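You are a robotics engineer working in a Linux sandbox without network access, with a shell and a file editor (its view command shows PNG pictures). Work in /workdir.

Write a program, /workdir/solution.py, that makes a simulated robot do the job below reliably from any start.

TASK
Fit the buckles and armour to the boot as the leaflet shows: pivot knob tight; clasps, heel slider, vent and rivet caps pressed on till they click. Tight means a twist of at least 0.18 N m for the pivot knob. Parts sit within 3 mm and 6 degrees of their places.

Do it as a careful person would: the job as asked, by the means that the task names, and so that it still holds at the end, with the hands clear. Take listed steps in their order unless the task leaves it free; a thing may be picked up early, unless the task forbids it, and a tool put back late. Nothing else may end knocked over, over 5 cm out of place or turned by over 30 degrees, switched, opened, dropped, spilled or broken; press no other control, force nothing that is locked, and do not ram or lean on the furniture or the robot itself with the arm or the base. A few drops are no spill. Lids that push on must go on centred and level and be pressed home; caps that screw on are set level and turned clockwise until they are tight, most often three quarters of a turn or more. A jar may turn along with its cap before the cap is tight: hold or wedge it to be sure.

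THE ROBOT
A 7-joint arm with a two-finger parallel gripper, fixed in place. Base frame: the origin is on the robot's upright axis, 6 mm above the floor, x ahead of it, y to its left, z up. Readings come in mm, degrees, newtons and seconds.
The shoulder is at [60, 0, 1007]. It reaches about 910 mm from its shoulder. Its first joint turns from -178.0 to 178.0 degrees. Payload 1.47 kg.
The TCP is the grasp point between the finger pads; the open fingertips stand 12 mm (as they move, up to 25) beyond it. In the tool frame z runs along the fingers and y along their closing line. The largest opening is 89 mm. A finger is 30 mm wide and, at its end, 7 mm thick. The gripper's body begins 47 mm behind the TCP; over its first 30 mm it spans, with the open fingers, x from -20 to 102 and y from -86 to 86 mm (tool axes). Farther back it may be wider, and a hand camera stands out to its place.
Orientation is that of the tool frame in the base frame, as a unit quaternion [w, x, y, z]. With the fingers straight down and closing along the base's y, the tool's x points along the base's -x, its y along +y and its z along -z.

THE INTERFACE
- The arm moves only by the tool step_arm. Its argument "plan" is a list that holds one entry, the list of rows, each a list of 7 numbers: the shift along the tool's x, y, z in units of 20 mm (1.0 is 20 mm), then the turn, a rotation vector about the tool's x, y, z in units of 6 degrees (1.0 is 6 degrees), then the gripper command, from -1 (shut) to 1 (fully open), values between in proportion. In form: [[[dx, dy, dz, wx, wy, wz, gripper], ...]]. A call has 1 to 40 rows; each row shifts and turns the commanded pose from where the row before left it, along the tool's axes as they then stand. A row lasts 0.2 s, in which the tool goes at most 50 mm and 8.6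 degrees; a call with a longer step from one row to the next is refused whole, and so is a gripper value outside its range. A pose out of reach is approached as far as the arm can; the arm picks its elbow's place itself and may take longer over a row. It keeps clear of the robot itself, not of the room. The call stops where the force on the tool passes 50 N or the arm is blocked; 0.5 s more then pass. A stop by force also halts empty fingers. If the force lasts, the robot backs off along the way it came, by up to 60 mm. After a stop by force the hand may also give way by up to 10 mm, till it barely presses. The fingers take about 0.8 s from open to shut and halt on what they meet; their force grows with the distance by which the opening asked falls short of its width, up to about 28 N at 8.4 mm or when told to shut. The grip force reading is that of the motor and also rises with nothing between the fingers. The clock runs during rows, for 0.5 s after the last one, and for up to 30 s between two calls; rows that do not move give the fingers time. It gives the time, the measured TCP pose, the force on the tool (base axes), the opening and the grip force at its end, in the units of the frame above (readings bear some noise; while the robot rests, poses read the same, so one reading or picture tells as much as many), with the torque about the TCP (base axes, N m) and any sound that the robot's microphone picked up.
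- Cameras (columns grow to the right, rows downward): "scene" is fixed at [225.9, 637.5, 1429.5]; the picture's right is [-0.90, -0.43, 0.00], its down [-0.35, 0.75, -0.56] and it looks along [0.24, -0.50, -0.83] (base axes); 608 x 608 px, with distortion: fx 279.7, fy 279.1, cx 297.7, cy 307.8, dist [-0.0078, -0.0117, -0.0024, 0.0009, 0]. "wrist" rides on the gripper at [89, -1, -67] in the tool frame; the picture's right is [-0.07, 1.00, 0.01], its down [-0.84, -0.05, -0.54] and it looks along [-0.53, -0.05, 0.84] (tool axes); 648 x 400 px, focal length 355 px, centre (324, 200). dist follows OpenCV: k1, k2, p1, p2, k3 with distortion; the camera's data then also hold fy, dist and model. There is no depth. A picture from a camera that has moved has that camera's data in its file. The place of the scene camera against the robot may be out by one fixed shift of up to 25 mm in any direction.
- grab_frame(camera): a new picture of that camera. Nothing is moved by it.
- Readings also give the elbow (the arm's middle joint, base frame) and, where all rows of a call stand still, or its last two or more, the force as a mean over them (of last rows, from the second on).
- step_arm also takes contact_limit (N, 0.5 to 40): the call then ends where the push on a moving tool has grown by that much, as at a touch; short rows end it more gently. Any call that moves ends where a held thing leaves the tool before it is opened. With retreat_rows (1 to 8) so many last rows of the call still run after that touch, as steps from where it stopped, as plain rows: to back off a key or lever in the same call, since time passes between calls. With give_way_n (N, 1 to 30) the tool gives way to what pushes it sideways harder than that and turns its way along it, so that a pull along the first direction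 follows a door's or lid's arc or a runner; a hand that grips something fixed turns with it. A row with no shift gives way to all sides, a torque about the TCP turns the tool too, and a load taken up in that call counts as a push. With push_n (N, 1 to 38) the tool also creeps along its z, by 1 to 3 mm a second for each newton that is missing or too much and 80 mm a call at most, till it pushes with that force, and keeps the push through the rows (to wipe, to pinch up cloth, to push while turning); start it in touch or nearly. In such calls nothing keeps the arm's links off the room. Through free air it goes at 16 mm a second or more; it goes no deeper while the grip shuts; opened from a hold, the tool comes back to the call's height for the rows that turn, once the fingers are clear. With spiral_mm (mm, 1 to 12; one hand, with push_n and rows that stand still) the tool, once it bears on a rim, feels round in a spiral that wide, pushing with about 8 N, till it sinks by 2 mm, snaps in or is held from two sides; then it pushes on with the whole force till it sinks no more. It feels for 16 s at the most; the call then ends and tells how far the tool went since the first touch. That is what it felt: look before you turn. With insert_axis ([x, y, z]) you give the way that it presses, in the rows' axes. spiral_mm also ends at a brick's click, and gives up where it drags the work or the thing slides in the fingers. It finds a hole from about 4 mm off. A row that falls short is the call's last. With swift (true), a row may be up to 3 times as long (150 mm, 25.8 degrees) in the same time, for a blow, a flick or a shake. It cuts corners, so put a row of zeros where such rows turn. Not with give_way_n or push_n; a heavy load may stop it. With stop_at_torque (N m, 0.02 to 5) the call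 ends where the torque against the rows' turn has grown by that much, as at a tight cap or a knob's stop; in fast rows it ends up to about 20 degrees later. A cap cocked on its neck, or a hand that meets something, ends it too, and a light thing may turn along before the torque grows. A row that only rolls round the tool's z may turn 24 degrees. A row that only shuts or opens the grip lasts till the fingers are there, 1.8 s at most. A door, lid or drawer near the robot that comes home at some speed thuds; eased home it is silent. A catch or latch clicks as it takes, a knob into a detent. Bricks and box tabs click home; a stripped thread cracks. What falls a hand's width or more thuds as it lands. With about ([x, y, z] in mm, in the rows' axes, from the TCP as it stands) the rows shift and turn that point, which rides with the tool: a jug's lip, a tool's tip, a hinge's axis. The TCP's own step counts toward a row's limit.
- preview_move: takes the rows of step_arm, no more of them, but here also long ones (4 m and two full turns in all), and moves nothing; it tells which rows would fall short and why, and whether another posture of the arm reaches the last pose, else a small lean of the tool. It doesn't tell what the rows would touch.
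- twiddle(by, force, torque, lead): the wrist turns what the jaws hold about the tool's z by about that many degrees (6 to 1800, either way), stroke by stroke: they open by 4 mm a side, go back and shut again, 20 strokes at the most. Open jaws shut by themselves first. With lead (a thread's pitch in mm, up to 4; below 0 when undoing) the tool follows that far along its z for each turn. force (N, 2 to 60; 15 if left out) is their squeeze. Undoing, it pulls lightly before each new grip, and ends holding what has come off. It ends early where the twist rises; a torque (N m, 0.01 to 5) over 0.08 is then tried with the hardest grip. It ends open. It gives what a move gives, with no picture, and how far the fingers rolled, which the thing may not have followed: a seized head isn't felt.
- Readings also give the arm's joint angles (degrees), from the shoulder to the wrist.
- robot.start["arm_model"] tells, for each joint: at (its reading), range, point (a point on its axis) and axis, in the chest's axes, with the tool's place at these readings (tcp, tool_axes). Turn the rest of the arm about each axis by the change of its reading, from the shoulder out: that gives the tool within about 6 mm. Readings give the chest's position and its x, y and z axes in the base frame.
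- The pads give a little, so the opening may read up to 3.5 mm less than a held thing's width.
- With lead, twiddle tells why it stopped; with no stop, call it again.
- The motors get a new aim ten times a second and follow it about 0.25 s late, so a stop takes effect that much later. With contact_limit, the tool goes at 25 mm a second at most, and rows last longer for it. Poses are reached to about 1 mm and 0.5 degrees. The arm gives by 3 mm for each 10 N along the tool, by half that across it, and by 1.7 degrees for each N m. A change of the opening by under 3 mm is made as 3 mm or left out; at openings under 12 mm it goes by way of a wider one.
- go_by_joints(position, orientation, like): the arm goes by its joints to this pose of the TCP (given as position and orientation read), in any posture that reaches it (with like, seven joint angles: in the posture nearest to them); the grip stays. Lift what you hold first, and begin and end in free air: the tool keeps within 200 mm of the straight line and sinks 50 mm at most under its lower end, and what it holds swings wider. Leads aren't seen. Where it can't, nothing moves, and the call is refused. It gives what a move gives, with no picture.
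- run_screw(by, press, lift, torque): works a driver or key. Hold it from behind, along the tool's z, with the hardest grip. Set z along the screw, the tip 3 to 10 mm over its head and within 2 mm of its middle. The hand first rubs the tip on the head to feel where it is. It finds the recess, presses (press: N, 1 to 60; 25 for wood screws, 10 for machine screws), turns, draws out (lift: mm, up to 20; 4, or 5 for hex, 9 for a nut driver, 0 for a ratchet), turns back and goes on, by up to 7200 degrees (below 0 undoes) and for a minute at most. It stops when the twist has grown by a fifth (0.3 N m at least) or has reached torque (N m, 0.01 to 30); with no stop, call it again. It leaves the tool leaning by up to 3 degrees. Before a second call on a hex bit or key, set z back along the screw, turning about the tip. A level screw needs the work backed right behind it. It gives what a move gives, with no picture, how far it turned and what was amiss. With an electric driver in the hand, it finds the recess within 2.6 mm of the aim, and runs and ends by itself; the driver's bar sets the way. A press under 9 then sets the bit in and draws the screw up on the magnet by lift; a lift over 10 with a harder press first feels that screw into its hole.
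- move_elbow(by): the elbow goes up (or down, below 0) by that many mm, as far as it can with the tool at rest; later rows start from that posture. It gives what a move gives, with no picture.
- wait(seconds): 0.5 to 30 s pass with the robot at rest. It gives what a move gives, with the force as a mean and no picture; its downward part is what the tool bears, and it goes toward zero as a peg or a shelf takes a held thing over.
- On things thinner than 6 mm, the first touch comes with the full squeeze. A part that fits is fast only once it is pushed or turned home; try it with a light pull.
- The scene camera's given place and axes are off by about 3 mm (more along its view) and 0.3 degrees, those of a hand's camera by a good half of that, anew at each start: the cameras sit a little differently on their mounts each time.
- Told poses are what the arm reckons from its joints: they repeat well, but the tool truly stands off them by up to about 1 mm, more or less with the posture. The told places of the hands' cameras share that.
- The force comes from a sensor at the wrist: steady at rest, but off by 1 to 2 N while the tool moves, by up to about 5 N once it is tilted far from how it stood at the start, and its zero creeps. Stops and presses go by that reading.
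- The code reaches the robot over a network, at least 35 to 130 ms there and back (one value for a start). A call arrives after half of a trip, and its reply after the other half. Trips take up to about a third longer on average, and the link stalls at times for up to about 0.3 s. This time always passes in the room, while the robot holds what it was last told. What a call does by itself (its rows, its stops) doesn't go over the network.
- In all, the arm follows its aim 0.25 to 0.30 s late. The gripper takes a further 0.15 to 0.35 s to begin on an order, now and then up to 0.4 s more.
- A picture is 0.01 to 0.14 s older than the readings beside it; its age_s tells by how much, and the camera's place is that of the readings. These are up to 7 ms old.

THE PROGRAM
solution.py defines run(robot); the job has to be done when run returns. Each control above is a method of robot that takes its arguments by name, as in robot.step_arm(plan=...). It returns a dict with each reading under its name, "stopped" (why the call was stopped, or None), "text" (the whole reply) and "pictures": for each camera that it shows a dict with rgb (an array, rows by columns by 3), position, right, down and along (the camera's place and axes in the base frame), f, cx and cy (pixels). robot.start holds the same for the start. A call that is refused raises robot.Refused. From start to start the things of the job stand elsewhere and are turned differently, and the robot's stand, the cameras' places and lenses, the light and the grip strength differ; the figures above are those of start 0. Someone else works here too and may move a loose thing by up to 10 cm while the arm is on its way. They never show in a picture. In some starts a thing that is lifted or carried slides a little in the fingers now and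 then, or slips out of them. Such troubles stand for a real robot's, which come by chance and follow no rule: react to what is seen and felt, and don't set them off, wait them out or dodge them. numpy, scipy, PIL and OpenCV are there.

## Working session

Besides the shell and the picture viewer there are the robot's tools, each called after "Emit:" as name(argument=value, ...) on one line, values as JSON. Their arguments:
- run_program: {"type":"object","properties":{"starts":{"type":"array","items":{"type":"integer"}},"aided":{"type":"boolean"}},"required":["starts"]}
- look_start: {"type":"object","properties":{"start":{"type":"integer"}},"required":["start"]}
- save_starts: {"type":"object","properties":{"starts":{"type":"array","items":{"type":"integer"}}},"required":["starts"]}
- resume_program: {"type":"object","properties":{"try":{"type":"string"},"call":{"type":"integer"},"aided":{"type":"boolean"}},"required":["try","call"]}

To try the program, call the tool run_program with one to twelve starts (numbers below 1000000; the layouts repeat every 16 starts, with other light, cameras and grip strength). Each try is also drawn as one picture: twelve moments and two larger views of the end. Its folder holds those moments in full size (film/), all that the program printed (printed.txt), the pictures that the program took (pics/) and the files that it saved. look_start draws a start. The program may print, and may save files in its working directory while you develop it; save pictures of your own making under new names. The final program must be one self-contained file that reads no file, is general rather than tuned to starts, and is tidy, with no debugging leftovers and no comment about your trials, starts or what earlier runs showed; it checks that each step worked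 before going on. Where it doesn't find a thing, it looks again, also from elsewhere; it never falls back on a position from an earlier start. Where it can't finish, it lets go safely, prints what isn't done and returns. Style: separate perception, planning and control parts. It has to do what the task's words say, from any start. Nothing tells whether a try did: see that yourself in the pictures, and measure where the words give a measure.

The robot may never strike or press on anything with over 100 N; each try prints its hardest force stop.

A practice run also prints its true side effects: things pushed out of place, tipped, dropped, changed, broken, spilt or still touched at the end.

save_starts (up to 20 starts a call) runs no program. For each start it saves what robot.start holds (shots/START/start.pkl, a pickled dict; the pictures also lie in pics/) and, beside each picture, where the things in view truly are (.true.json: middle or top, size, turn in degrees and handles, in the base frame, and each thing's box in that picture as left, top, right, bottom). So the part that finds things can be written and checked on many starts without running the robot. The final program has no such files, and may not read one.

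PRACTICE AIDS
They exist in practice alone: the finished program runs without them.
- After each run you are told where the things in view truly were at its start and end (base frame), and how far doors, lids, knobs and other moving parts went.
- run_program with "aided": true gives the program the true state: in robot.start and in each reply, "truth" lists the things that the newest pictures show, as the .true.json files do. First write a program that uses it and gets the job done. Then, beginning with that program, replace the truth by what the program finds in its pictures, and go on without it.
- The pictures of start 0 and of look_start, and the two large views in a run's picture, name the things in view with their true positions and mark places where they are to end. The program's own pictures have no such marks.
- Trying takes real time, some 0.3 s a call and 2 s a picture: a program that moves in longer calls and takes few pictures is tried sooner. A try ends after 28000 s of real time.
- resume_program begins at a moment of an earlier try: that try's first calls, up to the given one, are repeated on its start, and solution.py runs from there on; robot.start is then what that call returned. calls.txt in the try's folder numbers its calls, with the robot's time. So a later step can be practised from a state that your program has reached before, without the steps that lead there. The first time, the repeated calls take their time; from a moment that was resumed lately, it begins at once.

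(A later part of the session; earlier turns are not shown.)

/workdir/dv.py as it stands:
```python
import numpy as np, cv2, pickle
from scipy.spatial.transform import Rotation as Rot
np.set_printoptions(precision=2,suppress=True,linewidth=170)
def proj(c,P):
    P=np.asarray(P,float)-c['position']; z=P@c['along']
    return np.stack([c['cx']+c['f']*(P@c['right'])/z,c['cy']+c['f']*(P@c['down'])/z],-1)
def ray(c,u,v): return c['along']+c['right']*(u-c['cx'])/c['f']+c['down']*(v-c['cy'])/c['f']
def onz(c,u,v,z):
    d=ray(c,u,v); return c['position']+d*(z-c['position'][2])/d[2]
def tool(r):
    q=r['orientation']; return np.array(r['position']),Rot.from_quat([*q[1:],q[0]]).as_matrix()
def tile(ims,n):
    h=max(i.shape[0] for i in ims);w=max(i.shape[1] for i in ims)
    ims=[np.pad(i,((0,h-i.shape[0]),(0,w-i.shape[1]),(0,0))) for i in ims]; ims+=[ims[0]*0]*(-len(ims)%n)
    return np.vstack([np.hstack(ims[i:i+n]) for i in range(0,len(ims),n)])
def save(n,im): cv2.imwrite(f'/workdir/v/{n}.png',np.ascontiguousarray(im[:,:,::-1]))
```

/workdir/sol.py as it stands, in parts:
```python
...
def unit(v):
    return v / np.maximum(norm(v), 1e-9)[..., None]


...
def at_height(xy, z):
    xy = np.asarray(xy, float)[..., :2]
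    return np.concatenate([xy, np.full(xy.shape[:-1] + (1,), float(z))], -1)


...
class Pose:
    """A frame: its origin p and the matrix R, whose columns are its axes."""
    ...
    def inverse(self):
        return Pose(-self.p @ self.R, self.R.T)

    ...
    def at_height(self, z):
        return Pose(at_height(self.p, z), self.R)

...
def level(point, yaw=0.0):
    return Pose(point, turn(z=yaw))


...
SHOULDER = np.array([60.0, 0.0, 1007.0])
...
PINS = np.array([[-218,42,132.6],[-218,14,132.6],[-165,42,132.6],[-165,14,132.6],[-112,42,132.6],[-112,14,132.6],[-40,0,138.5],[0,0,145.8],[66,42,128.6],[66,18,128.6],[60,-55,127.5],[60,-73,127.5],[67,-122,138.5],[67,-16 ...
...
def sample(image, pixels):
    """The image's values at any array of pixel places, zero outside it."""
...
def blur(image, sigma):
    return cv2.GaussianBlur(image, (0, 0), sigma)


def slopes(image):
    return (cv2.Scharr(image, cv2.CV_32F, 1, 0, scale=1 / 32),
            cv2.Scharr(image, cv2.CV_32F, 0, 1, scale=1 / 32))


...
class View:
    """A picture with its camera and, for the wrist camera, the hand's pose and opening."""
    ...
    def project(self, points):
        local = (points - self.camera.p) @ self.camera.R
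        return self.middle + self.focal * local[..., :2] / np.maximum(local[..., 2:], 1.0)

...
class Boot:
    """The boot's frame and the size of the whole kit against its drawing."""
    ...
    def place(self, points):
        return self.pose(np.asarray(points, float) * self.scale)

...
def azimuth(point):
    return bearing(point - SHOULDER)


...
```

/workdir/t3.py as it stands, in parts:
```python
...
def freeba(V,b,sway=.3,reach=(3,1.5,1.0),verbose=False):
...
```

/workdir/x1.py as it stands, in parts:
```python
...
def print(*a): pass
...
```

Emit:
run_program(starts=[1,2,3,4,6,7,8,10,11,12,13,14], aided=true)

```text
start 1: the program ran to its end; ended at 46 s after 41 calls; force stops 0; side effects: none; picture: runs/006_start1/film.png
truly, at the start (base frame, mm): ratchet strap middle [75.0, 532.0, 762.0], turned -36.0 degrees; buckle frame middle [160.0, 627.0, 753.0], turned -18.0 degrees; ratchet strap middle [113.0, 504.0, 762.0], turned -36.0 degrees; buckle frame middle [228.0, 671.0, 753.0], turned -69.0 degrees; ratchet strap middle [150.0, 477.0, 762.0], turned -36.0 degrees; buckle frame middle [757.0, -59.0, 753.0], turned -42.0 degrees; ankle pad middle [472.0, 24.0, 751.0], turned -56.0 degrees; ankle guard middle [646.0, 56.0, 752.0], turned -76.0 degrees; toe slider middle [248.0, 484.0, 753.0], turned -34.0 degrees; buckle clasp middle [169.0, 399.0, 755.0], turned -38.0 degrees; buckle clasp middle [286.0, 372.0, 755.0], turned -20.0 degrees; buckle clasp middle [809.0, 119.0, 755.0], turned -179.0 degrees; pivot knob middle [676.0, 196.0, 754.0], turned -31.0 degrees; heel slider middle [582.0, 92.0, 754.0], turned 173.0 degrees; air vent middle [434.0, 242.0, 753.0], turned 174.0 degrees; rivet cap middle [544.0,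 -44.0, 753.0], turned -75.0 degrees
truly, at the end (base frame, mm): ratchet strap middle [75.0, 532.0, 762.0], turned -36.0 degrees; buckle frame middle [160.0, 627.0, 753.0], turned -18.0 degrees; ratchet strap middle [113.0, 504.0, 762.0], turned -36.0 degrees; buckle frame middle [228.0, 671.0, 753.0], turned -69.0 degrees; ratchet strap middle [150.0, 477.0, 762.0], turned -36.0 degrees; buckle frame middle [757.0, -59.0, 753.0], turned -42.0 degrees; ankle pad middle [472.0, 24.0, 751.0], turned -56.0 degrees; ankle guard middle [646.0, 56.0, 752.0], turned -76.0 degrees; toe slider middle [248.0, 484.0, 753.0], turned -34.0 degrees; buckle clasp middle [169.0, 399.0, 755.0], turned -38.0 degrees; buckle clasp middle [286.0, 372.0, 755.0], turned -20.0 degrees; buckle clasp middle [809.0, 119.0, 755.0], turned -179.0 degrees; pivot knob middle [676.0, 196.0, 754.0], turned -31.0 degrees; heel slider middle [582.0, 92.0, 754.0], turned 173.0 degrees; air vent middle [434.0, 242.0, 753.0], turned 174.0 degrees; rivet cap middle [544.0, -44.0, 753.0], turned -75.0 degrees

start 2: the program ran to its end; ended at 47 s after 41 calls; force stops 0; side effects: none; picture: runs/006_start2/film.png
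truly, at the start (base frame, mm): ratchet strap middle [166.0, 543.0, 749.0], turned -59.0 degrees; buckle frame middle [678.0, 135.0, 740.0], turned -81.0 degrees; ratchet strap middle [190.0, 503.0, 749.0], turned -59.0 degrees; buckle frame middle [237.0, 613.0, 740.0], turned -30.0 degrees; ratchet strap middle [214.0, 463.0, 749.0], turned -59.0 degrees; buckle frame middle [280.0, 568.0, 740.0], turned -68.0 degrees; ankle pad middle [560.0, 60.0, 739.0], turned -37.0 degrees; ankle guard middle [665.0, 4.0, 739.0], turned 20.0 degrees; toe slider middle [745.0, -62.0, 740.0], turned -35.0 degrees; buckle clasp middle [385.0, 342.0, 742.0], turned -45.0 degrees; buckle clasp middle [313.0, 380.0, 742.0], turned -67.0 degrees; buckle clasp middle [442.0, 311.0, 742.0], turned -61.0 degrees; pivot knob middle [558.0, -62.0, 741.0], turned -36.0 degrees; heel slider middle [372.0, 666.0, 741.0], turned -40.0 degrees; air vent middle [621.0, 87.0, 741.0], turned -1.0 degrees; rivet cap middle [611.0, -111.0, 740.0], turned -13.0 degrees
truly, at the end (base frame, mm): ratchet strap middle [166.0, 543.0, 749.0], turned -59.0 degrees; buckle frame middle [678.0, 135.0, 740.0], turned -81.0 degrees; ratchet strap middle [190.0, 503.0, 749.0], turned -59.0 degrees; buckle frame middle [237.0, 613.0, 740.0], turned -30.0 degrees; ratchet strap middle [214.0, 463.0, 749.0], turned -59.0 degrees; buckle frame middle [280.0, 568.0, 740.0], turned -68.0 degrees; ankle pad middle [560.0, 60.0, 739.0], turned -37.0 degrees; ankle guard middle [665.0, 4.0, 739.0], turned 20.0 degrees; toe slider middle [745.0, -62.0, 740.0], turned -35.0 degrees; buckle clasp middle [385.0, 342.0, 742.0], turned -45.0 degrees; buckle clasp middle [313.0, 380.0, 742.0], turned -67.0 degrees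; buckle clasp middle [442.0, 311.0, 742.0], turned -61.0 degrees; pivot knob middle [558.0, -62.0, 741.0], turned -36.0 degrees; heel slider middle [372.0, 666.0, 741.0], turned -40.0 degrees; air vent middle [621.0, 87.0, 741.0], turned -1.0 degrees; rivet cap middle [611.0, -111.0, 740.0], turned -13.0 degrees

start 3: the program ran to its end; ended at 43 s after 41 calls; force stops 0; side effects: none; picture: runs/006_start3/film.png
truly, at the start (base frame, mm): ratchet strap middle [76.0, 552.0, 763.0], turned -34.0 degrees; buckle frame middle [112.0, 637.0, 753.0], turned -87.0 degrees; ratchet strap middle [115.0, 525.0, 763.0], turned -34.0 degrees; buckle frame middle [224.0, 619.0, 753.0], turned -46.0 degrees; ratchet strap middle [155.0, 499.0, 763.0], turned -34.0 degrees; buckle frame middle [267.0, 553.0, 753.0], turned -40.0 degrees; ankle pad middle [576.0, 94.0, 752.0], turned -71.0 degrees; ankle guard middle [674.0, 124.0, 752.0], turned 7.0 degrees; toe slider middle [765.0, 45.0, 753.0], turned -40.0 degrees; buckle clasp middle [268.0, 422.0, 756.0], turned -36.0 degrees; buckle clasp middle [359.0, 397.0, 756.0], turned -56.0 degrees; buckle clasp middle [319.0, 254.0, 756.0], turned -26.0 degrees; pivot knob middle [679.0, 27.0, 755.0], turned -37.0 degrees; heel slider middle [696.0, 222.0, 755.0], turned -46.0 degrees; air vent middle [834.0, 201.0, 754.0], turned -28.0 degrees; rivet cap middle [663.0, -55.0, 754.0], turned -75.0 degrees
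truly, at the end (base frame, mm): ratchet strap middle [76.0, 552.0, 763.0], turned -34.0 degrees; buckle frame middle [112.0, 637.0, 753.0], turned -87.0 degrees; ratchet strap middle [115.0, 525.0, 763.0], turned -34.0 degrees; buckle frame middle [224.0, 619.0, 753.0], turned -46.0 degrees; ratchet strap middle [155.0, 499.0, 763.0], turned -34.0 degrees; buckle frame middle [267.0, 553.0, 753.0], turned -40.0 degrees; ankle pad middle [576.0, 94.0, 752.0], turned -71.0 degrees; ankle guard middle [674.0, 124.0, 752.0], turned 7.0 degrees; toe slider middle [765.0, 45.0, 753.0], turned -40.0 degrees; buckle clasp middle [268.0, 422.0, 756.0], turned -36.0 degrees; buckle clasp middle [359.0, 397.0, 756.0], turned -56.0 degrees; buckle clasp middle [319.0, 254.0, 756.0], turned -26.0 degrees; pivot knob middle [679.0, 27.0, 755.0], turned -37.0 degrees; heel slider middle [696.0, 222.0, 755.0], turned -46.0 degrees; air vent middle [834.0, 201.0, 754.0], turned -28.0 degrees; rivet cap middle [663.0, -55.0, 754.0], turned -75.0 degrees

start 4: the program ran to its end; ended at 44 s after 41 calls; force stops 0; side effects: none; picture: runs/006_start4/film.png
truly, at the start (base frame, mm): ratchet strap middle [419.0, 332.0, 762.0], turned -107.0 degrees; buckle frame middle [728.0, -284.0, 752.0], turned -71.0 degrees; ratchet strap middle [404.0, 281.0, 762.0], turned -107.0 degrees; buckle frame middle [531.0, 329.0, 752.0], turned -81.0 degrees; ratchet strap middle [389.0, 230.0, 762.0], turned -107.0 degrees; buckle frame middle [541.0, 265.0, 752.0], turned -53.0 degrees; ankle pad middle [484.0, -312.0, 751.0], turned -110.0 degrees; ankle guard middle [560.0, -364.0, 751.0], turned -87.0 degrees; toe slider middle [507.0, -512.0, 752.0], turned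 -89.0 degrees; buckle clasp middle [451.0, 391.0, 755.0], turned -64.0 degrees; buckle clasp middle [517.0, -17.0, 755.0], turned -46.0 degrees; buckle clasp middle [454.0, -405.0, 755.0], turned 160.0 degrees; pivot knob middle [489.0, -89.0, 754.0], turned -117.0 degrees; heel slider middle [390.0, 144.0, 754.0], turned -57.0 degrees; air vent middle [728.0, -382.0, 753.0], turned -42.0 degrees; rivet cap middle [513.0, -550.0, 753.0], turned -49.0 degrees
truly, at the end (base frame, mm): ratchet strap middle [419.0, 332.0, 762.0], turned -107.0 degrees; buckle frame middle [728.0, -284.0, 752.0], turned -71.0 degrees; ratchet strap middle [404.0, 281.0, 762.0], turned -107.0 degrees; buckle frame middle [531.0, 329.0, 752.0], turned -81.0 degrees; ratchet strap middle [389.0, 230.0, 762.0], turned -107.0 degrees; buckle frame middle [541.0, 265.0, 752.0], turned -53.0 degrees; ankle pad middle [484.0, -312.0, 751.0], turned -110.0 degrees; ankle guard middle [560.0, -364.0, 751.0], turned -87.0 degrees; toe slider middle [507.0, -512.0, 752.0], turned -89.0 degrees; buckle clasp middle [451.0, 391.0, 755.0], turned -64.0 degrees; buckle clasp middle [517.0, -17.0, 755.0], turned -46.0 degrees; buckle clasp middle [454.0, -405.0, 755.0], turned 160.0 degrees; pivot knob middle [489.0, -89.0, 754.0], turned -117.0 degrees; heel slider middle [390.0, 144.0, 754.0], turned -57.0 degrees; air vent middle [728.0, -382.0, 753.0], turned -42.0 degrees; rivet cap middle [513.0, -550.0, 753.0], turned -49.0 degrees

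start 6: the program ran to its end; ended at 47 s after 41 calls; force stops 0; side effects: none; picture: runs/006_start6/film.png
truly, at the start (base frame, mm): ratchet strap middle [26.0, 592.0, 759.0], turned -21.0 degrees; buckle frame middle [80.0, 702.0, 750.0], turned -19.0 degrees; ratchet strap middle [72.0, 575.0, 759.0], turned -21.0 degrees; buckle frame middle [164.0, 686.0, 750.0], turned -59.0 degrees; ratchet strap middle [119.0, 557.0, 759.0], turned -21.0 degrees; buckle frame middle [205.0, 626.0, 750.0], turned -60.0 degrees; ankle pad middle [539.0, 77.0, 748.0], turned -60.0 degrees; ankle guard middle [645.0, 177.0, 749.0], turned -71.0 degrees; toe slider middle [682.0, 102.0, 750.0], turned -62.0 degrees; buckle clasp middle [336.0, 377.0, 752.0], turned -3.0 degrees; buckle clasp middle [303.0, 267.0, 752.0], turned 5.0 degrees; buckle clasp middle [412.0, 269.0, 752.0], turned -60.0 degrees; pivot knob middle [591.0, 120.0, 751.0], turned -57.0 degrees; heel slider middle [566.0, 204.0, 751.0], turned -3.0 degrees; air vent middle [723.0, 394.0, 750.0], turned -10.0 degrees; rivet cap middle [610.0, 19.0, 750.0], turned -29.0 degrees
truly, at the end (base frame, mm): buckle frame middle [80.0, 702.0, 750.0], turned -19.0 degrees; ratchet strap middle [72.0, 575.0, 759.0], turned -21.0 degrees; buckle frame middle [164.0, 686.0, 750.0], turned -59.0 degrees; ratchet strap middle [119.0, 557.0, 759.0], turned -21.0 degrees; buckle frame middle [205.0, 626.0, 750.0], turned -60.0 degrees; ankle pad middle [539.0, 77.0, 748.0], turned -60.0 degrees; ankle guard middle [645.0, 177.0, 749.0], turned -71.0 degrees; toe slider middle [682.0, 102.0, 750.0], turned -62.0 degrees; buckle clasp middle [336.0, 377.0, 752.0], turned -3.0 degrees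; buckle clasp middle [303.0, 267.0, 752.0], turned 5.0 degrees; buckle clasp middle [412.0, 269.0, 752.0], turned -60.0 degrees; pivot knob middle [591.0, 120.0, 751.0], turned -57.0 degrees; heel slider middle [566.0, 204.0, 751.0], turned -3.0 degrees; air vent middle [723.0, 394.0, 750.0], turned -10.0 degrees; rivet cap middle [610.0, 19.0, 750.0], turned -29.0 degrees; rivet cap middle [800.0, 184.0, 750.0], turned -7.0 degrees

start 7: the program ran to its end; ended at 44 s after 41 calls; force stops 0; side effects: none; picture: runs/006_start7/film.png
truly, at the start (base frame, mm): ratchet strap middle [45.0, 618.0, 764.0], turned -49.0 degrees; buckle frame middle [303.0, 360.0, 754.0], turned 158.0 degrees; ratchet strap middle [76.0, 582.0, 764.0], turned -49.0 degrees; buckle frame middle [-9.0, 701.0, 754.0], turned 119.0 degrees; ratchet strap middle [108.0, 546.0, 764.0], turned -49.0 degrees; buckle frame middle [680.0, 70.0, 754.0], turned 115.0 degrees; ankle pad middle [482.0, 98.0, 753.0], turned -49.0 degrees; ankle guard middle [571.0, 171.0, 753.0], turned -72.0 degrees; toe slider middle [230.0, 672.0, 754.0], turned 111.0 degrees; buckle clasp middle [214.0, 503.0, 757.0], turned -70.0 degrees; buckle clasp middle [159.0, 700.0, 757.0], turned -56.0 degrees; buckle clasp middle [370.0, 346.0, 757.0], turned -8.0 degrees; pivot knob middle [751.0, 193.0, 756.0], turned -36.0 degrees; heel slider middle [647.0, 220.0, 756.0], turned -22.0 degrees; air vent middle [570.0, 41.0, 755.0], turned -58.0 degrees; rivet cap middle [615.0, 303.0, 754.0], turned -66.0 degrees
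truly, at the end (base frame, mm): ratchet strap middle [45.0, 618.0, 764.0], turned -49.0 degrees; buckle frame middle [303.0, 360.0, 754.0], turned 158.0 degrees; ratchet strap middle [76.0, 582.0, 764.0], turned -49.0 degrees; buckle frame middle [-9.0, 701.0, 754.0], turned 119.0 degrees; ratchet strap middle [108.0, 546.0, 764.0], turned -49.0 degrees; buckle frame middle [680.0, 70.0, 754.0], turned 115.0 degrees; ankle pad middle [482.0, 98.0, 753.0], turned -49.0 degrees; ankle guard middle [571.0, 171.0, 753.0], turned -72.0 degrees; toe slider middle [230.0, 672.0, 754.0], turned 111.0 degrees; buckle clasp middle [214.0, 503.0, 757.0], turned -70.0 degrees; buckle clasp middle [159.0, 700.0, 757.0], turned -56.0 degrees; buckle clasp middle [370.0, 346.0, 757.0], turned -8.0 degrees; pivot knob middle [751.0, 193.0, 756.0], turned -36.0 degrees; heel slider middle [647.0, 220.0, 756.0], turned -22.0 degrees; air vent middle [570.0, 41.0, 755.0], turned -58.0 degrees; rivet cap middle [615.0, 303.0, 754.0], turned -66.0 degrees

start 8: the program ran to its end; ended at 48 s after 41 calls; force stops 0; side effects: none; picture: runs/006_start8/film.png
truly, at the start (base frame, mm): ratchet strap middle [42.0, 596.0, 751.0], turned -46.0 degrees; buckle frame middle [145.0, 701.0, 742.0], turned -28.0 degrees; ratchet strap middle [76.0, 561.0, 751.0], turned -46.0 degrees; buckle frame middle [543.0, -44.0, 742.0], turned 163.0 degrees; ratchet strap middle [109.0, 526.0, 751.0], turned -46.0 degrees; buckle frame middle [202.0, 611.0, 742.0], turned -37.0 degrees; ankle pad middle [492.0, 46.0, 741.0], turned -35.0 degrees; ankle guard middle [578.0, 78.0, 741.0], turned -54.0 degrees; toe slider middle [637.0, 5.0, 742.0], turned -99.0 degrees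; buckle clasp middle [302.0, 356.0, 745.0], turned -18.0 degrees; buckle clasp middle [212.0, 325.0, 745.0], turned -51.0 degrees; buckle clasp middle [392.0, 261.0, 745.0], turned -104.0 degrees; pivot knob middle [753.0, 125.0, 744.0], turned -16.0 degrees; heel slider middle [655.0, 166.0, 744.0], turned -70.0 degrees; air vent middle [167.0, 471.0, 743.0], turned 167.0 degrees; rivet cap middle [533.0, -118.0, 742.0], turned -7.0 degrees
truly, at the end (base frame, mm): ratchet strap middle [42.0, 596.0, 751.0], turned -46.0 degrees; buckle frame middle [145.0, 701.0, 742.0], turned -28.0 degrees; ratchet strap middle [76.0, 561.0, 751.0], turned -46.0 degrees; buckle frame middle [543.0, -44.0, 742.0], turned 163.0 degrees; ratchet strap middle [109.0, 526.0, 751.0], turned -46.0 degrees; buckle frame middle [202.0, 611.0, 742.0], turned -37.0 degrees; ankle pad middle [492.0, 46.0, 741.0], turned -35.0 degrees; ankle guard middle [578.0, 78.0, 741.0], turned -54.0 degrees; toe slider middle [637.0, 5.0, 742.0], turned -99.0 degrees; buckle clasp middle [302.0, 356.0, 745.0], turned -18.0 degrees; buckle clasp middle [212.0, 325.0, 745.0], turned -51.0 degrees; buckle clasp middle [392.0, 261.0, 745.0], turned -104.0 degrees; pivot knob middle [753.0, 125.0, 744.0], turned -16.0 degrees; heel slider middle [655.0, 166.0, 744.0], turned -70.0 degrees; air vent middle [167.0, 471.0, 743.0], turned 167.0 degrees; rivet cap middle [533.0, -118.0, 742.0], turned -7.0 degrees

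start 10: the program ran to its end; ended at 48 s after 41 calls; force stops 0; side effects: none; picture: runs/006_start10/film.png
truly, at the start (base frame, mm): ratchet strap middle [559.0, -55.0, 761.0], turned -126.0 degrees; buckle frame middle [559.0, -229.0, 752.0], turned -131.0 degrees; ratchet strap middle [528.0, -98.0, 761.0], turned -126.0 degrees; buckle frame middle [636.0, -149.0, 752.0], turned -154.0 degrees; ratchet strap middle [497.0, -141.0, 761.0], turned -126.0 degrees; buckle frame middle [115.0, -719.0, 752.0], turned -142.0 degrees; ankle pad middle [110.0, -503.0, 751.0], turned -97.0 degrees; ankle guard middle [141.0, -602.0, 751.0], turned -92.0 degrees; toe slider middle [278.0, -403.0, 752.0], turned 32.0 degrees; buckle clasp middle [157.0, -783.0, 755.0], turned -105.0 degrees; buckle clasp middle [635.0, -262.0, 755.0], turned 88.0 degrees; buckle clasp middle [345.0, -385.0, 755.0], turned -167.0 degrees; pivot knob middle [60.0, -598.0, 754.0], turned -122.0 degrees; heel slider middle [327.0, -768.0, 754.0], turned -147.0 degrees; air vent middle [436.0, -283.0, 753.0], turned -118.0 degrees; rivet cap middle [16.0, -695.0, 752.0], turned -158.0 degrees
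truly, at the end (base frame, mm): ratchet strap middle [559.0, -55.0, 761.0], turned -126.0 degrees; buckle frame middle [559.0, -229.0, 752.0], turned -131.0 degrees; ratchet strap middle [528.0, -98.0, 761.0], turned -126.0 degrees; buckle frame middle [636.0, -149.0, 752.0], turned -154.0 degrees; ratchet strap middle [497.0, -141.0, 761.0], turned -126.0 degrees; buckle frame middle [115.0, -719.0, 752.0], turned -142.0 degrees; ankle guard middle [141.0, -602.0, 751.0], turned -92.0 degrees; toe slider middle [278.0, -403.0, 752.0], turned 32.0 degrees; buckle clasp middle [157.0, -783.0, 755.0], turned -105.0 degrees; buckle clasp middle [635.0, -262.0, 755.0], turned 88.0 degrees; buckle clasp middle [345.0, -385.0, 755.0], turned -167.0 degrees; pivot knob middle [60.0, -598.0, 754.0], turned -122.0 degrees; heel slider middle [327.0, -768.0, 754.0], turned -147.0 degrees; air vent middle [436.0, -283.0, 753.0], turned -118.0 degrees; rivet cap middle [16.0, -695.0, 752.0], turned -158.0 degrees; rivet cap middle [37.0, -764.0, 752.0], turned -127.0 degrees

start 11: the program ran to its end; ended at 50 s after 41 calls; force stops 0; side effects: none; picture: runs/006_start11/film.png
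truly, at the start (base frame, mm): ratchet strap middle [108.0, 518.0, 760.0], turned -37.0 degrees; buckle frame middle [206.0, 626.0, 751.0], turned -41.0 degrees; ratchet strap middle [150.0, 487.0, 760.0], turned -37.0 degrees; buckle frame middle [258.0, 592.0, 751.0], turned -64.0 degrees; ratchet strap middle [191.0, 456.0, 760.0], turned -37.0 degrees; buckle frame middle [292.0, 524.0, 751.0], turned -44.0 degrees; ankle pad middle [553.0, -21.0, 750.0], turned -27.0 degrees; ankle guard middle [635.0, 32.0, 750.0], turned -56.0 degrees; toe slider middle [702.0, -117.0, 751.0], turned -57.0 degrees; buckle clasp middle [236.0, 368.0, 754.0], turned -54.0 degrees; buckle clasp middle [333.0, 375.0, 754.0], turned -73.0 degrees; buckle clasp middle [423.0, 156.0, 754.0], turned -65.0 degrees; pivot knob middle [661.0, -48.0, 753.0], turned -61.0 degrees; heel slider middle [736.0, 164.0, 753.0], turned -78.0 degrees; air vent middle [638.0, 122.0, 752.0], turned -57.0 degrees; rivet cap middle [616.0, -96.0, 752.0], turned -63.0 degrees
truly, at the end (base frame, mm): ratchet strap middle [108.0, 518.0, 760.0], turned -37.0 degrees; buckle frame middle [206.0, 626.0, 751.0], turned -41.0 degrees; ratchet strap middle [150.0, 487.0, 760.0], turned -37.0 degrees; buckle frame middle [258.0, 592.0, 751.0], turned -64.0 degrees; ratchet strap middle [191.0, 456.0, 760.0], turned -37.0 degrees; buckle frame middle [292.0, 524.0, 751.0], turned -44.0 degrees; ankle pad middle [553.0, -21.0, 750.0], turned -27.0 degrees; ankle guard middle [635.0, 32.0, 750.0], turned -56.0 degrees; toe slider middle [702.0, -117.0, 751.0], turned -57.0 degrees; buckle clasp middle [236.0, 368.0, 754.0], turned -54.0 degrees; buckle clasp middle [333.0, 375.0, 754.0], turned -73.0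 degrees; buckle clasp middle [423.0, 156.0, 754.0], turned -65.0 degrees; pivot knob middle [661.0, -48.0, 753.0], turned -61.0 degrees; heel slider middle [736.0, 164.0, 753.0], turned -78.0 degrees; air vent middle [638.0, 122.0, 752.0], turned -57.0 degrees; rivet cap middle [616.0, -96.0, 752.0], turned -63.0 degrees

start 12: the program ran to its end; ended at 46 s after 41 calls; force stops 0; side effects: none; picture: runs/006_start12/film.png
truly, at the start (base frame, mm): ratchet strap middle [53.0, 563.0, 751.0], turned -14.0 degrees; buckle frame middle [727.0, 110.0, 742.0], turned 110.0 degrees; ratchet strap middle [103.0, 550.0, 751.0], turned -14.0 degrees; buckle frame middle [298.0, 417.0, 742.0], turned -170.0 degrees; ratchet strap middle [153.0, 538.0, 751.0], turned -14.0 degrees; buckle frame middle [196.0, 641.0, 742.0], turned -34.0 degrees; ankle pad middle [533.0, 115.0, 741.0], turned -33.0 degrees; ankle guard middle [627.0, 221.0, 741.0], turned -51.0 degrees; toe slider middle [79.0, 703.0, 742.0], turned 123.0 degrees; buckle clasp middle [120.0, 662.0, 745.0], turned 111.0 degrees; buckle clasp middle [196.0, 370.0, 745.0], turned -42.0 degrees; buckle clasp middle [655.0, 331.0, 745.0], turned -4.0 degrees; pivot knob middle [556.0, 62.0, 744.0], turned -55.0 degrees; heel slider middle [300.0, 336.0, 744.0], turned -39.0 degrees; air vent middle [621.0, 45.0, 743.0], turned 124.0 degrees; strap rest middle [103.0, 551.0, 742.0], turned -14.0 degrees
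truly, at the end (base frame, mm): ratchet strap middle [53.0, 563.0, 751.0], turned -14.0 degrees; buckle frame middle [727.0, 110.0, 742.0], turned 110.0 degrees; ratchet strap middle [103.0, 550.0, 751.0], turned -14.0 degrees; buckle frame middle [298.0, 417.0, 742.0], turned -170.0 degrees; ratchet strap middle [153.0, 538.0, 751.0], turned -14.0 degrees; buckle frame middle [196.0, 641.0, 742.0], turned -34.0 degrees; ankle pad middle [533.0, 115.0, 741.0], turned -33.0 degrees; ankle guard middle [627.0, 221.0, 741.0], turned -51.0 degrees; toe slider middle [79.0, 703.0, 742.0], turned 123.0 degrees; buckle clasp middle [120.0, 662.0, 745.0], turned 111.0 degrees; buckle clasp middle [196.0, 370.0, 745.0], turned -42.0 degrees; buckle clasp middle [655.0, 331.0, 745.0], turned -4.0 degrees; pivot knob middle [556.0, 62.0, 744.0], turned -55.0 degrees; heel slider middle [300.0, 336.0, 744.0], turned -39.0 degrees; air vent middle [621.0, 45.0, 743.0], turned 124.0 degrees; rivet cap middle [716.0, 290.0, 743.0], turned -34.0 degrees

start 13: the program ran to its end; ended at 45 s after 41 calls; force stops 0; side effects: none; picture: runs/006_start13/film.png
truly, at the start (base frame, mm): ratchet strap middle [92.0, 541.0, 754.0], turned -23.0 degrees; buckle frame middle [152.0, 767.0, 744.0], turned -80.0 degrees; ratchet strap middle [137.0, 522.0, 754.0], turned -23.0 degrees; buckle frame middle [224.0, 704.0, 744.0], turned -74.0 degrees; ratchet strap middle [181.0, 503.0, 754.0], turned -23.0 degrees; buckle frame middle [315.0, 630.0, 744.0], turned -56.0 degrees; ankle pad middle [467.0, 24.0, 743.0], turned -66.0 degrees; ankle guard middle [582.0, 135.0, 743.0], turned -74.0 degrees; toe slider middle [659.0, -5.0, 744.0], turned -38.0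 degrees; buckle clasp middle [309.0, 410.0, 747.0], turned -56.0 degrees; buckle clasp middle [269.0, 423.0, 747.0], turned -45.0 degrees; buckle clasp middle [342.0, 261.0, 747.0], turned -64.0 degrees; pivot knob middle [514.0, -21.0, 746.0], turned -73.0 degrees; heel slider middle [714.0, 184.0, 745.0], turned -93.0 degrees; air vent middle [774.0, 171.0, 745.0], turned -45.0 degrees; rivet cap middle [623.0, 53.0, 744.0], turned -50.0 degrees
truly, at the end (base frame, mm): ratchet strap middle [92.0, 541.0, 754.0], turned -23.0 degrees; buckle frame middle [152.0, 767.0, 744.0], turned -80.0 degrees; ratchet strap middle [137.0, 522.0, 754.0], turned -23.0 degrees; buckle frame middle [224.0, 704.0, 744.0], turned -74.0 degrees; ratchet strap middle [181.0, 503.0, 754.0], turned -23.0 degrees; buckle frame middle [315.0, 630.0, 744.0], turned -56.0 degrees; ankle pad middle [467.0, 24.0, 743.0], turned -66.0 degrees; ankle guard middle [582.0, 135.0, 743.0], turned -74.0 degrees; toe slider middle [659.0, -5.0, 744.0], turned -38.0 degrees; buckle clasp middle [309.0, 410.0, 747.0], turned -56.0 degrees; buckle clasp middle [269.0, 423.0, 747.0], turned -45.0 degrees; buckle clasp middle [342.0, 261.0, 747.0], turned -64.0 degrees; pivot knob middle [514.0, -21.0, 746.0], turned -73.0 degrees; heel slider middle [714.0, 184.0, 745.0], turned -93.0 degrees; air vent middle [774.0, 171.0, 745.0], turned -45.0 degrees; rivet cap middle [623.0, 53.0, 744.0], turned -50.0 degrees

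start 14: the program ran to its end; ended at 49 s after 41 calls; force stops 0; side effects: none; picture: runs/006_start14/film.png
truly, at the start (base frame, mm): ratchet strap middle [22.0, 575.0, 763.0], turned -7.0 degrees; buckle frame middle [115.0, 697.0, 753.0], turned 0.0 degrees; ratchet strap middle [69.0, 570.0, 763.0], turned -7.0 degrees; buckle frame middle [188.0, 515.0, 753.0], turned 3.0 degrees; ratchet strap middle [115.0, 564.0, 763.0], turned -7.0 degrees; buckle frame middle [162.0, 635.0, 753.0], turned -10.0 degrees; ankle pad middle [538.0, 133.0, 752.0], turned -2.0 degrees; ankle guard middle [580.0, 234.0, 752.0], turned -46.0 degrees; toe slider middle [692.0, 130.0, 753.0], turned -52.0 degrees; buckle clasp middle [175.0, 383.0, 756.0], turned -45.0 degrees; buckle clasp middle [284.0, 459.0, 756.0], turned -66.0 degrees; buckle clasp middle [325.0, 362.0, 756.0], turned -67.0 degrees; pivot knob middle [601.0, 95.0, 755.0], turned -39.0 degrees; heel slider middle [731.0, 306.0, 755.0], turned -7.0 degrees; air vent middle [775.0, 353.0, 754.0], turned -23.0 degrees; rivet cap middle [719.0, 71.0, 754.0], turned -9.0 degrees
truly, at the end (base frame, mm): ratchet strap middle [22.0, 575.0, 763.0], turned -7.0 degrees; buckle frame middle [115.0, 697.0, 753.0], turned 0.0 degrees; ratchet strap middle [69.0, 570.0, 763.0], turned -7.0 degrees; buckle frame middle [188.0, 515.0, 753.0], turned 3.0 degrees; ratchet strap middle [115.0, 564.0, 763.0], turned -7.0 degrees; buckle frame middle [162.0, 635.0, 753.0], turned -10.0 degrees; ankle pad middle [538.0, 133.0, 752.0], turned -2.0 degrees; ankle guard middle [580.0, 234.0, 752.0], turned -46.0 degrees; toe slider middle [692.0, 130.0, 753.0], turned -52.0 degrees; buckle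 clasp middle [175.0, 383.0, 756.0], turned -45.0 degrees; buckle clasp middle [284.0, 459.0, 756.0], turned -66.0 degrees; buckle clasp middle [325.0, 362.0, 756.0], turned -67.0 degrees; pivot knob middle [601.0, 95.0, 755.0], turned -39.0 degrees; heel slider middle [731.0, 306.0, 755.0], turned -7.0 degrees; air vent middle [775.0, 353.0, 754.0], turned -23.0 degrees; rivet cap middle [719.0, 71.0, 754.0], turned -9.0 degrees
```

```bash
cd /workdir; cat >> dv.py <<'E'
import glob,json
DATA={int(p.split('start')[1].split('/')[0]):p for p in sorted(glob.glob('/workdir/runs/00[567]_start*/log.pkl'))}
def load(path):
    import sol
    L=pickle.load(open(DATA.get(path,path),'rb')); c=sol.Pose(*L[-1]['corr']); V=[]; T={}
    for l in L:
        v=sol.View(l['pic'],sol.Pose(*tool(l['read'])),l['read']['gripper_width'],c); v.tag=l['tag']; v.log=l; V.append(v)
        for t in l['truth'] or []: T[(t['name'],tuple(t['centre']))]=t
    p,y,s=L[0]['boot']
    return sol.Boot(sol.level(p,y),s),V,list(T.values())
E
cat > t4.py <<'E'
from t3 import *
Q=[]
for i in sorted(DATA):
    b,V,T=load(i); print(i,round(b.scale,3),round(b.table,1),min(t['foot_top_z'][0] for t in T),int(b.pose.yaw+90-azimuth(b.pose.p)),b.pose.inverse()(SHOULDER)[:2].round(),end=' ')
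    P=freeba([v for v in V if v.tag=='boot'],b,reach=(2,1))
    q=b.pose.inverse()(P)/b.scale; Q.append(q-(q-PINS).mean(0))
    for t in T:
        if t['name'] in('leaflet',): print('   ',t['name'],b.pose.inverse()(t['centre']).round(),round(t['yaw']-b.pose.yaw),t['size'])
Q=np.array(Q); print(np.c_[np.median(Q,0),Q.std(0)]); np.save('Q.npy',Q)
E
time python3 t4.py
```

```text
1 0.953 747.3 747.0 10 [-101. -545.] 91 res [0.19 0.43 1.66] corr [ 1.9   0.2   4.35 -0.12  0.07  0.18] sway [0.19 0.12 0.28]
2 0.947 734.7 735.0 9 [ -97. -563.] 90 res [0.17 0.36 1.47] corr [-0.18  0.25 -0.08 -0.2   0.09  0.01] sway [0.13 0.22 0.17]
3 0.976 747.9 748.0 12 [-127. -572.] 90 res [0.15 0.31 1.9 ] corr [-1.6  -1.24 -2.02 -0.13 -0.06 -0.06] sway [0.1  0.17 0.19]
4 0.989 746.7 747.0 16 [-157. -533.] 88 res [0.15 0.31 0.85] corr [-0.29 -0.16  2.05 -0.18 -0.21 -0.02] sway [0.13 0.22 0.21]
5 1.029 750.1 750.0 10 [-106. -582.] 73 res [0.16 0.31 1.08] corr [ 1.49 -0.95 -0.92 -0.05  0.04  0.12] sway [0.12 0.12 0.19]
    leaflet [-282.  255.  139.] 2 [442.0, 203.0, 279.0]
6 1.001 744.5 744.0 9 [ -92. -577.] 92 res [0.2  0.42 1.37] corr [ 0.46  0.27  2.49 -0.14  0.03  0.01] sway [0.2  0.1  0.17]
7 1.041 747.8 748.0 3 [ -35. -570.] 76 res [0.21 0.37 0.84] corr [ 0.01  0.02  0.74  0.04 -0.03  0.01] sway [0.21 0.19 0.42]
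8 1.077 736.4 736.0 9 [ -83. -515.] 67 res [0.12 0.26 1.47] corr [ 0.59  1.72  0.78  0.08  0.06 -0.08] sway [0.13 0.13 0.3 ]
9 0.956 733.7 734.0 16 [-161. -543.] 86 res [0.18 0.39 1.41] corr [-0.56  0.91  0.45 -0.11 -0.08  0.04] sway [0.11 0.08 0.25]
10 0.997 746.6 747.0 17 [-187. -578.] 75 res [0.17 0.34 0.93] corr [-0.23 -0.77 -2.96 -0.1   0.27 -0.06] sway [0.39 0.32 0.33]
11 1.084 744.6 745.0 14 [-142. -553.] 83 res [0.22 0.47 1.  ] corr [ 0.44 -0.95 -1.31  0.13  0.17 -0.12] sway [0.2  0.12 0.35]
12 1.028 737.0 737.0 9 [ -95. -581.] 68 res [0.16 0.34 0.43] corr [-1.29 -1.07  0.75 -0.26 -0.08  0.01] sway [0.18 0.21 0.15]
    leaflet [-293.  222.  135.] -15 [427.0, 196.0, 270.0]
13 1.004 738.1 738.0 2 [ -24. -549.] 88 res [0.17 0.42 1.58] corr [-2.5  -1.23 -0.07 -0.22 -0.19 -0.11] sway [0.21 0.12 0.23]
    leaflet [-253.  239.  130.] 16 [411.0, 189.0, 260.0]
14 0.972 748.1 748.0 9 [-101. -574.] 82 res [0.14 0.31 1.21] corr [ 0.8  -1.44  2.19  0.12  0.32  0.03] sway [0.08 0.14 0.19]
[[-218.03   41.95  132.45    0.11    0.07    0.23]
 [-217.93   14.01  132.54    0.1     0.09    0.19]
 [-165.03   41.98  132.41    0.06    0.06    0.15]
 [-165.03   13.98  132.4     0.06    0.06    0.15]
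 [-112.01   41.93  132.36    0.05    0.05    0.13]
 [-112.04   13.92  132.29    0.06    0.05    0.12]
 [ -39.99    0.03  138.66    0.07    0.05    0.07]
 [  -0.02    0.11  146.38    0.06    0.06    0.23]
 [  65.88   42.06  128.66    0.07    0.06    0.14]
 [  65.97   18.06  128.53    0.08    0.07    0.15]
 [  60.    -54.97  127.56    0.06    0.05    0.14]
 [  60.01  -72.99  127.52    0.05    0.09    0.11]
 [  67.06 -121.99  139.23    0.06    0.09    0.15]
 [  67.13 -162.03  138.22    0.23    0.21    0.73]]
real	0m15.935s
user	0m22.614s
sys	0m0.179s
```

```bash
cd /workdir; cat > t5.py <<'E'
from t3 import *
D=[load(i) for i in sorted(DATA)]
def ortho(x0,x1,y0,y1,z,st,sel=lambda v:v.tag=='boot',n=6,steep=0):
    X=at_height(np.stack(np.meshgrid(np.arange(x0,x1,st),np.arange(y1,y0,-st)),-1),z); A=0;W=0
    for b,V,T in D[:n]:
        for v in filter(sel,V):
            P=b.place(X);px=v.project(P); w=sample(v.clear,px)[...,None]*unit(v.camera.p-P)[...,2:]**steep; A=A+sample(v.tone,px)*w; W=W+w
    return (A/np.maximum(W,1e-9)).astype('f4')
for n,r in dict(boss=(-182,-148,-18,0),step=(-182,-148,50,60),ankle=(-10,30,-30,-15),post=(-50,-45,-6,6),heel=(48,58,10,50),vent=(43,53,-80,-50),toe=(50,58,-165,-120),guide=(-180,-150,-40,-28)).items():
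    zs=np.arange(105,140,.5); s=[]
    for z in zs:
        gx,gy=slopes(ortho(*r,z,.5,n=4).mean(-1)); s.append(((gx**2+gy**2)**1.5).mean())
    print(n,zs[np.argmax(s)])
im=np.clip((np.exp(ortho(-240,100,-190,70,118.5,1/3,n=14,steep=10))-20)*2.5,0,255).astype('u1'); im[::30,::30]=(255,0,0); im[210,::3]=(0,255,0); im[::3,720]=(0,255,0)
xs=np.arange(-360,150,2.5);ys=np.arange(120,-240,-2.5);zs=np.arange(2,140,4.)
X=np.stack(np.meshgrid(xs,ys,zs),-1); E=0;W=0
for b,V,T in D[:8]:
    for v in V[1:]:
        r,g,bl=np.moveaxis(blur(v.rgb,1),2,0); m=((r>85)&(r>bl*1.08)&(r>g*.93)&((r>g*1.05)|(bl>.35*r))).astype('f4'); m=cv2.morphologyEx(m,cv2.MORPH_OPEN,np.ones((9,9)))
        px=v.project(b.place(X)); w=sample(v.clear,px); E=E+sample(m,px)*w; W=W+w
O=(E/np.maximum(W,1)<.04); H=(O*zs).max(-1)
h=cv2.applyColorMap((H*1.8).astype('u1'),cv2.COLORMAP_JET)[:,:,::-1]; h=cv2.resize(h,None,fx=5,fy=5,interpolation=0); h[40::100,::3]=255; h[::3,20::100]=255
save('a',tile([im,h],2))
for x in range(-350,140,15):
    c=H[:,int((x+360)/2.5)]; k=np.nonzero(c>55)[0]
    if len(k): print(x,ys[k[-1]],ys[k[0]],c.max(),end=' | ')
E
time python3 t5.py
```

```text
boss 122.0
step 127.5
ankle 122.5
post 131.0
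heel 122.0
vent 122.0
toe 122.0
guide 123.0
-320 -7.5 20.0 70.0 | -305 -20.0 27.5 94.0 | -290 -17.5 40.0 102.0 | -275 -40.0 40.0 94.0 | -260 -65.0 65.0 114.0 | -245 -62.5 85.0 138.0 | -230 -62.5 82.5 138.0 | -215 -60.0 82.5 138.0 | -200 -60.0 82.5 138.0 | -185 -60.0 80.0 138.0 | -170 -57.5 80.0 138.0 | -155 -57.5 77.5 138.0 | -140 -57.5 75.0 138.0 | -125 -57.5 72.5 138.0 | -110 -55.0 70.0 138.0 | -95 -57.5 67.5 138.0 | -80 -57.5 65.0 138.0 | -65 -57.5 62.5 138.0 | -50 -60.0 60.0 138.0 | -35 -62.5 60.0 138.0 | -20 -70.0 60.0 138.0 | -5 -77.5 60.0 138.0 | 10 -97.5 62.5 138.0 | 25 -127.5 67.5 138.0 | 40 -180.0 67.5 138.0 | 55 -207.5 70.0 138.0 | 70 -210.0 70.0 138.0 | 85 -217.5 72.5 130.0 | 100 -217.5 77.5 126.0 | 115 -97.5 77.5 118.0 | 130 -2.5 22.5 86.0 | 
real	0m22.218s
user	0m21.822s
sys	0m1.923s
```

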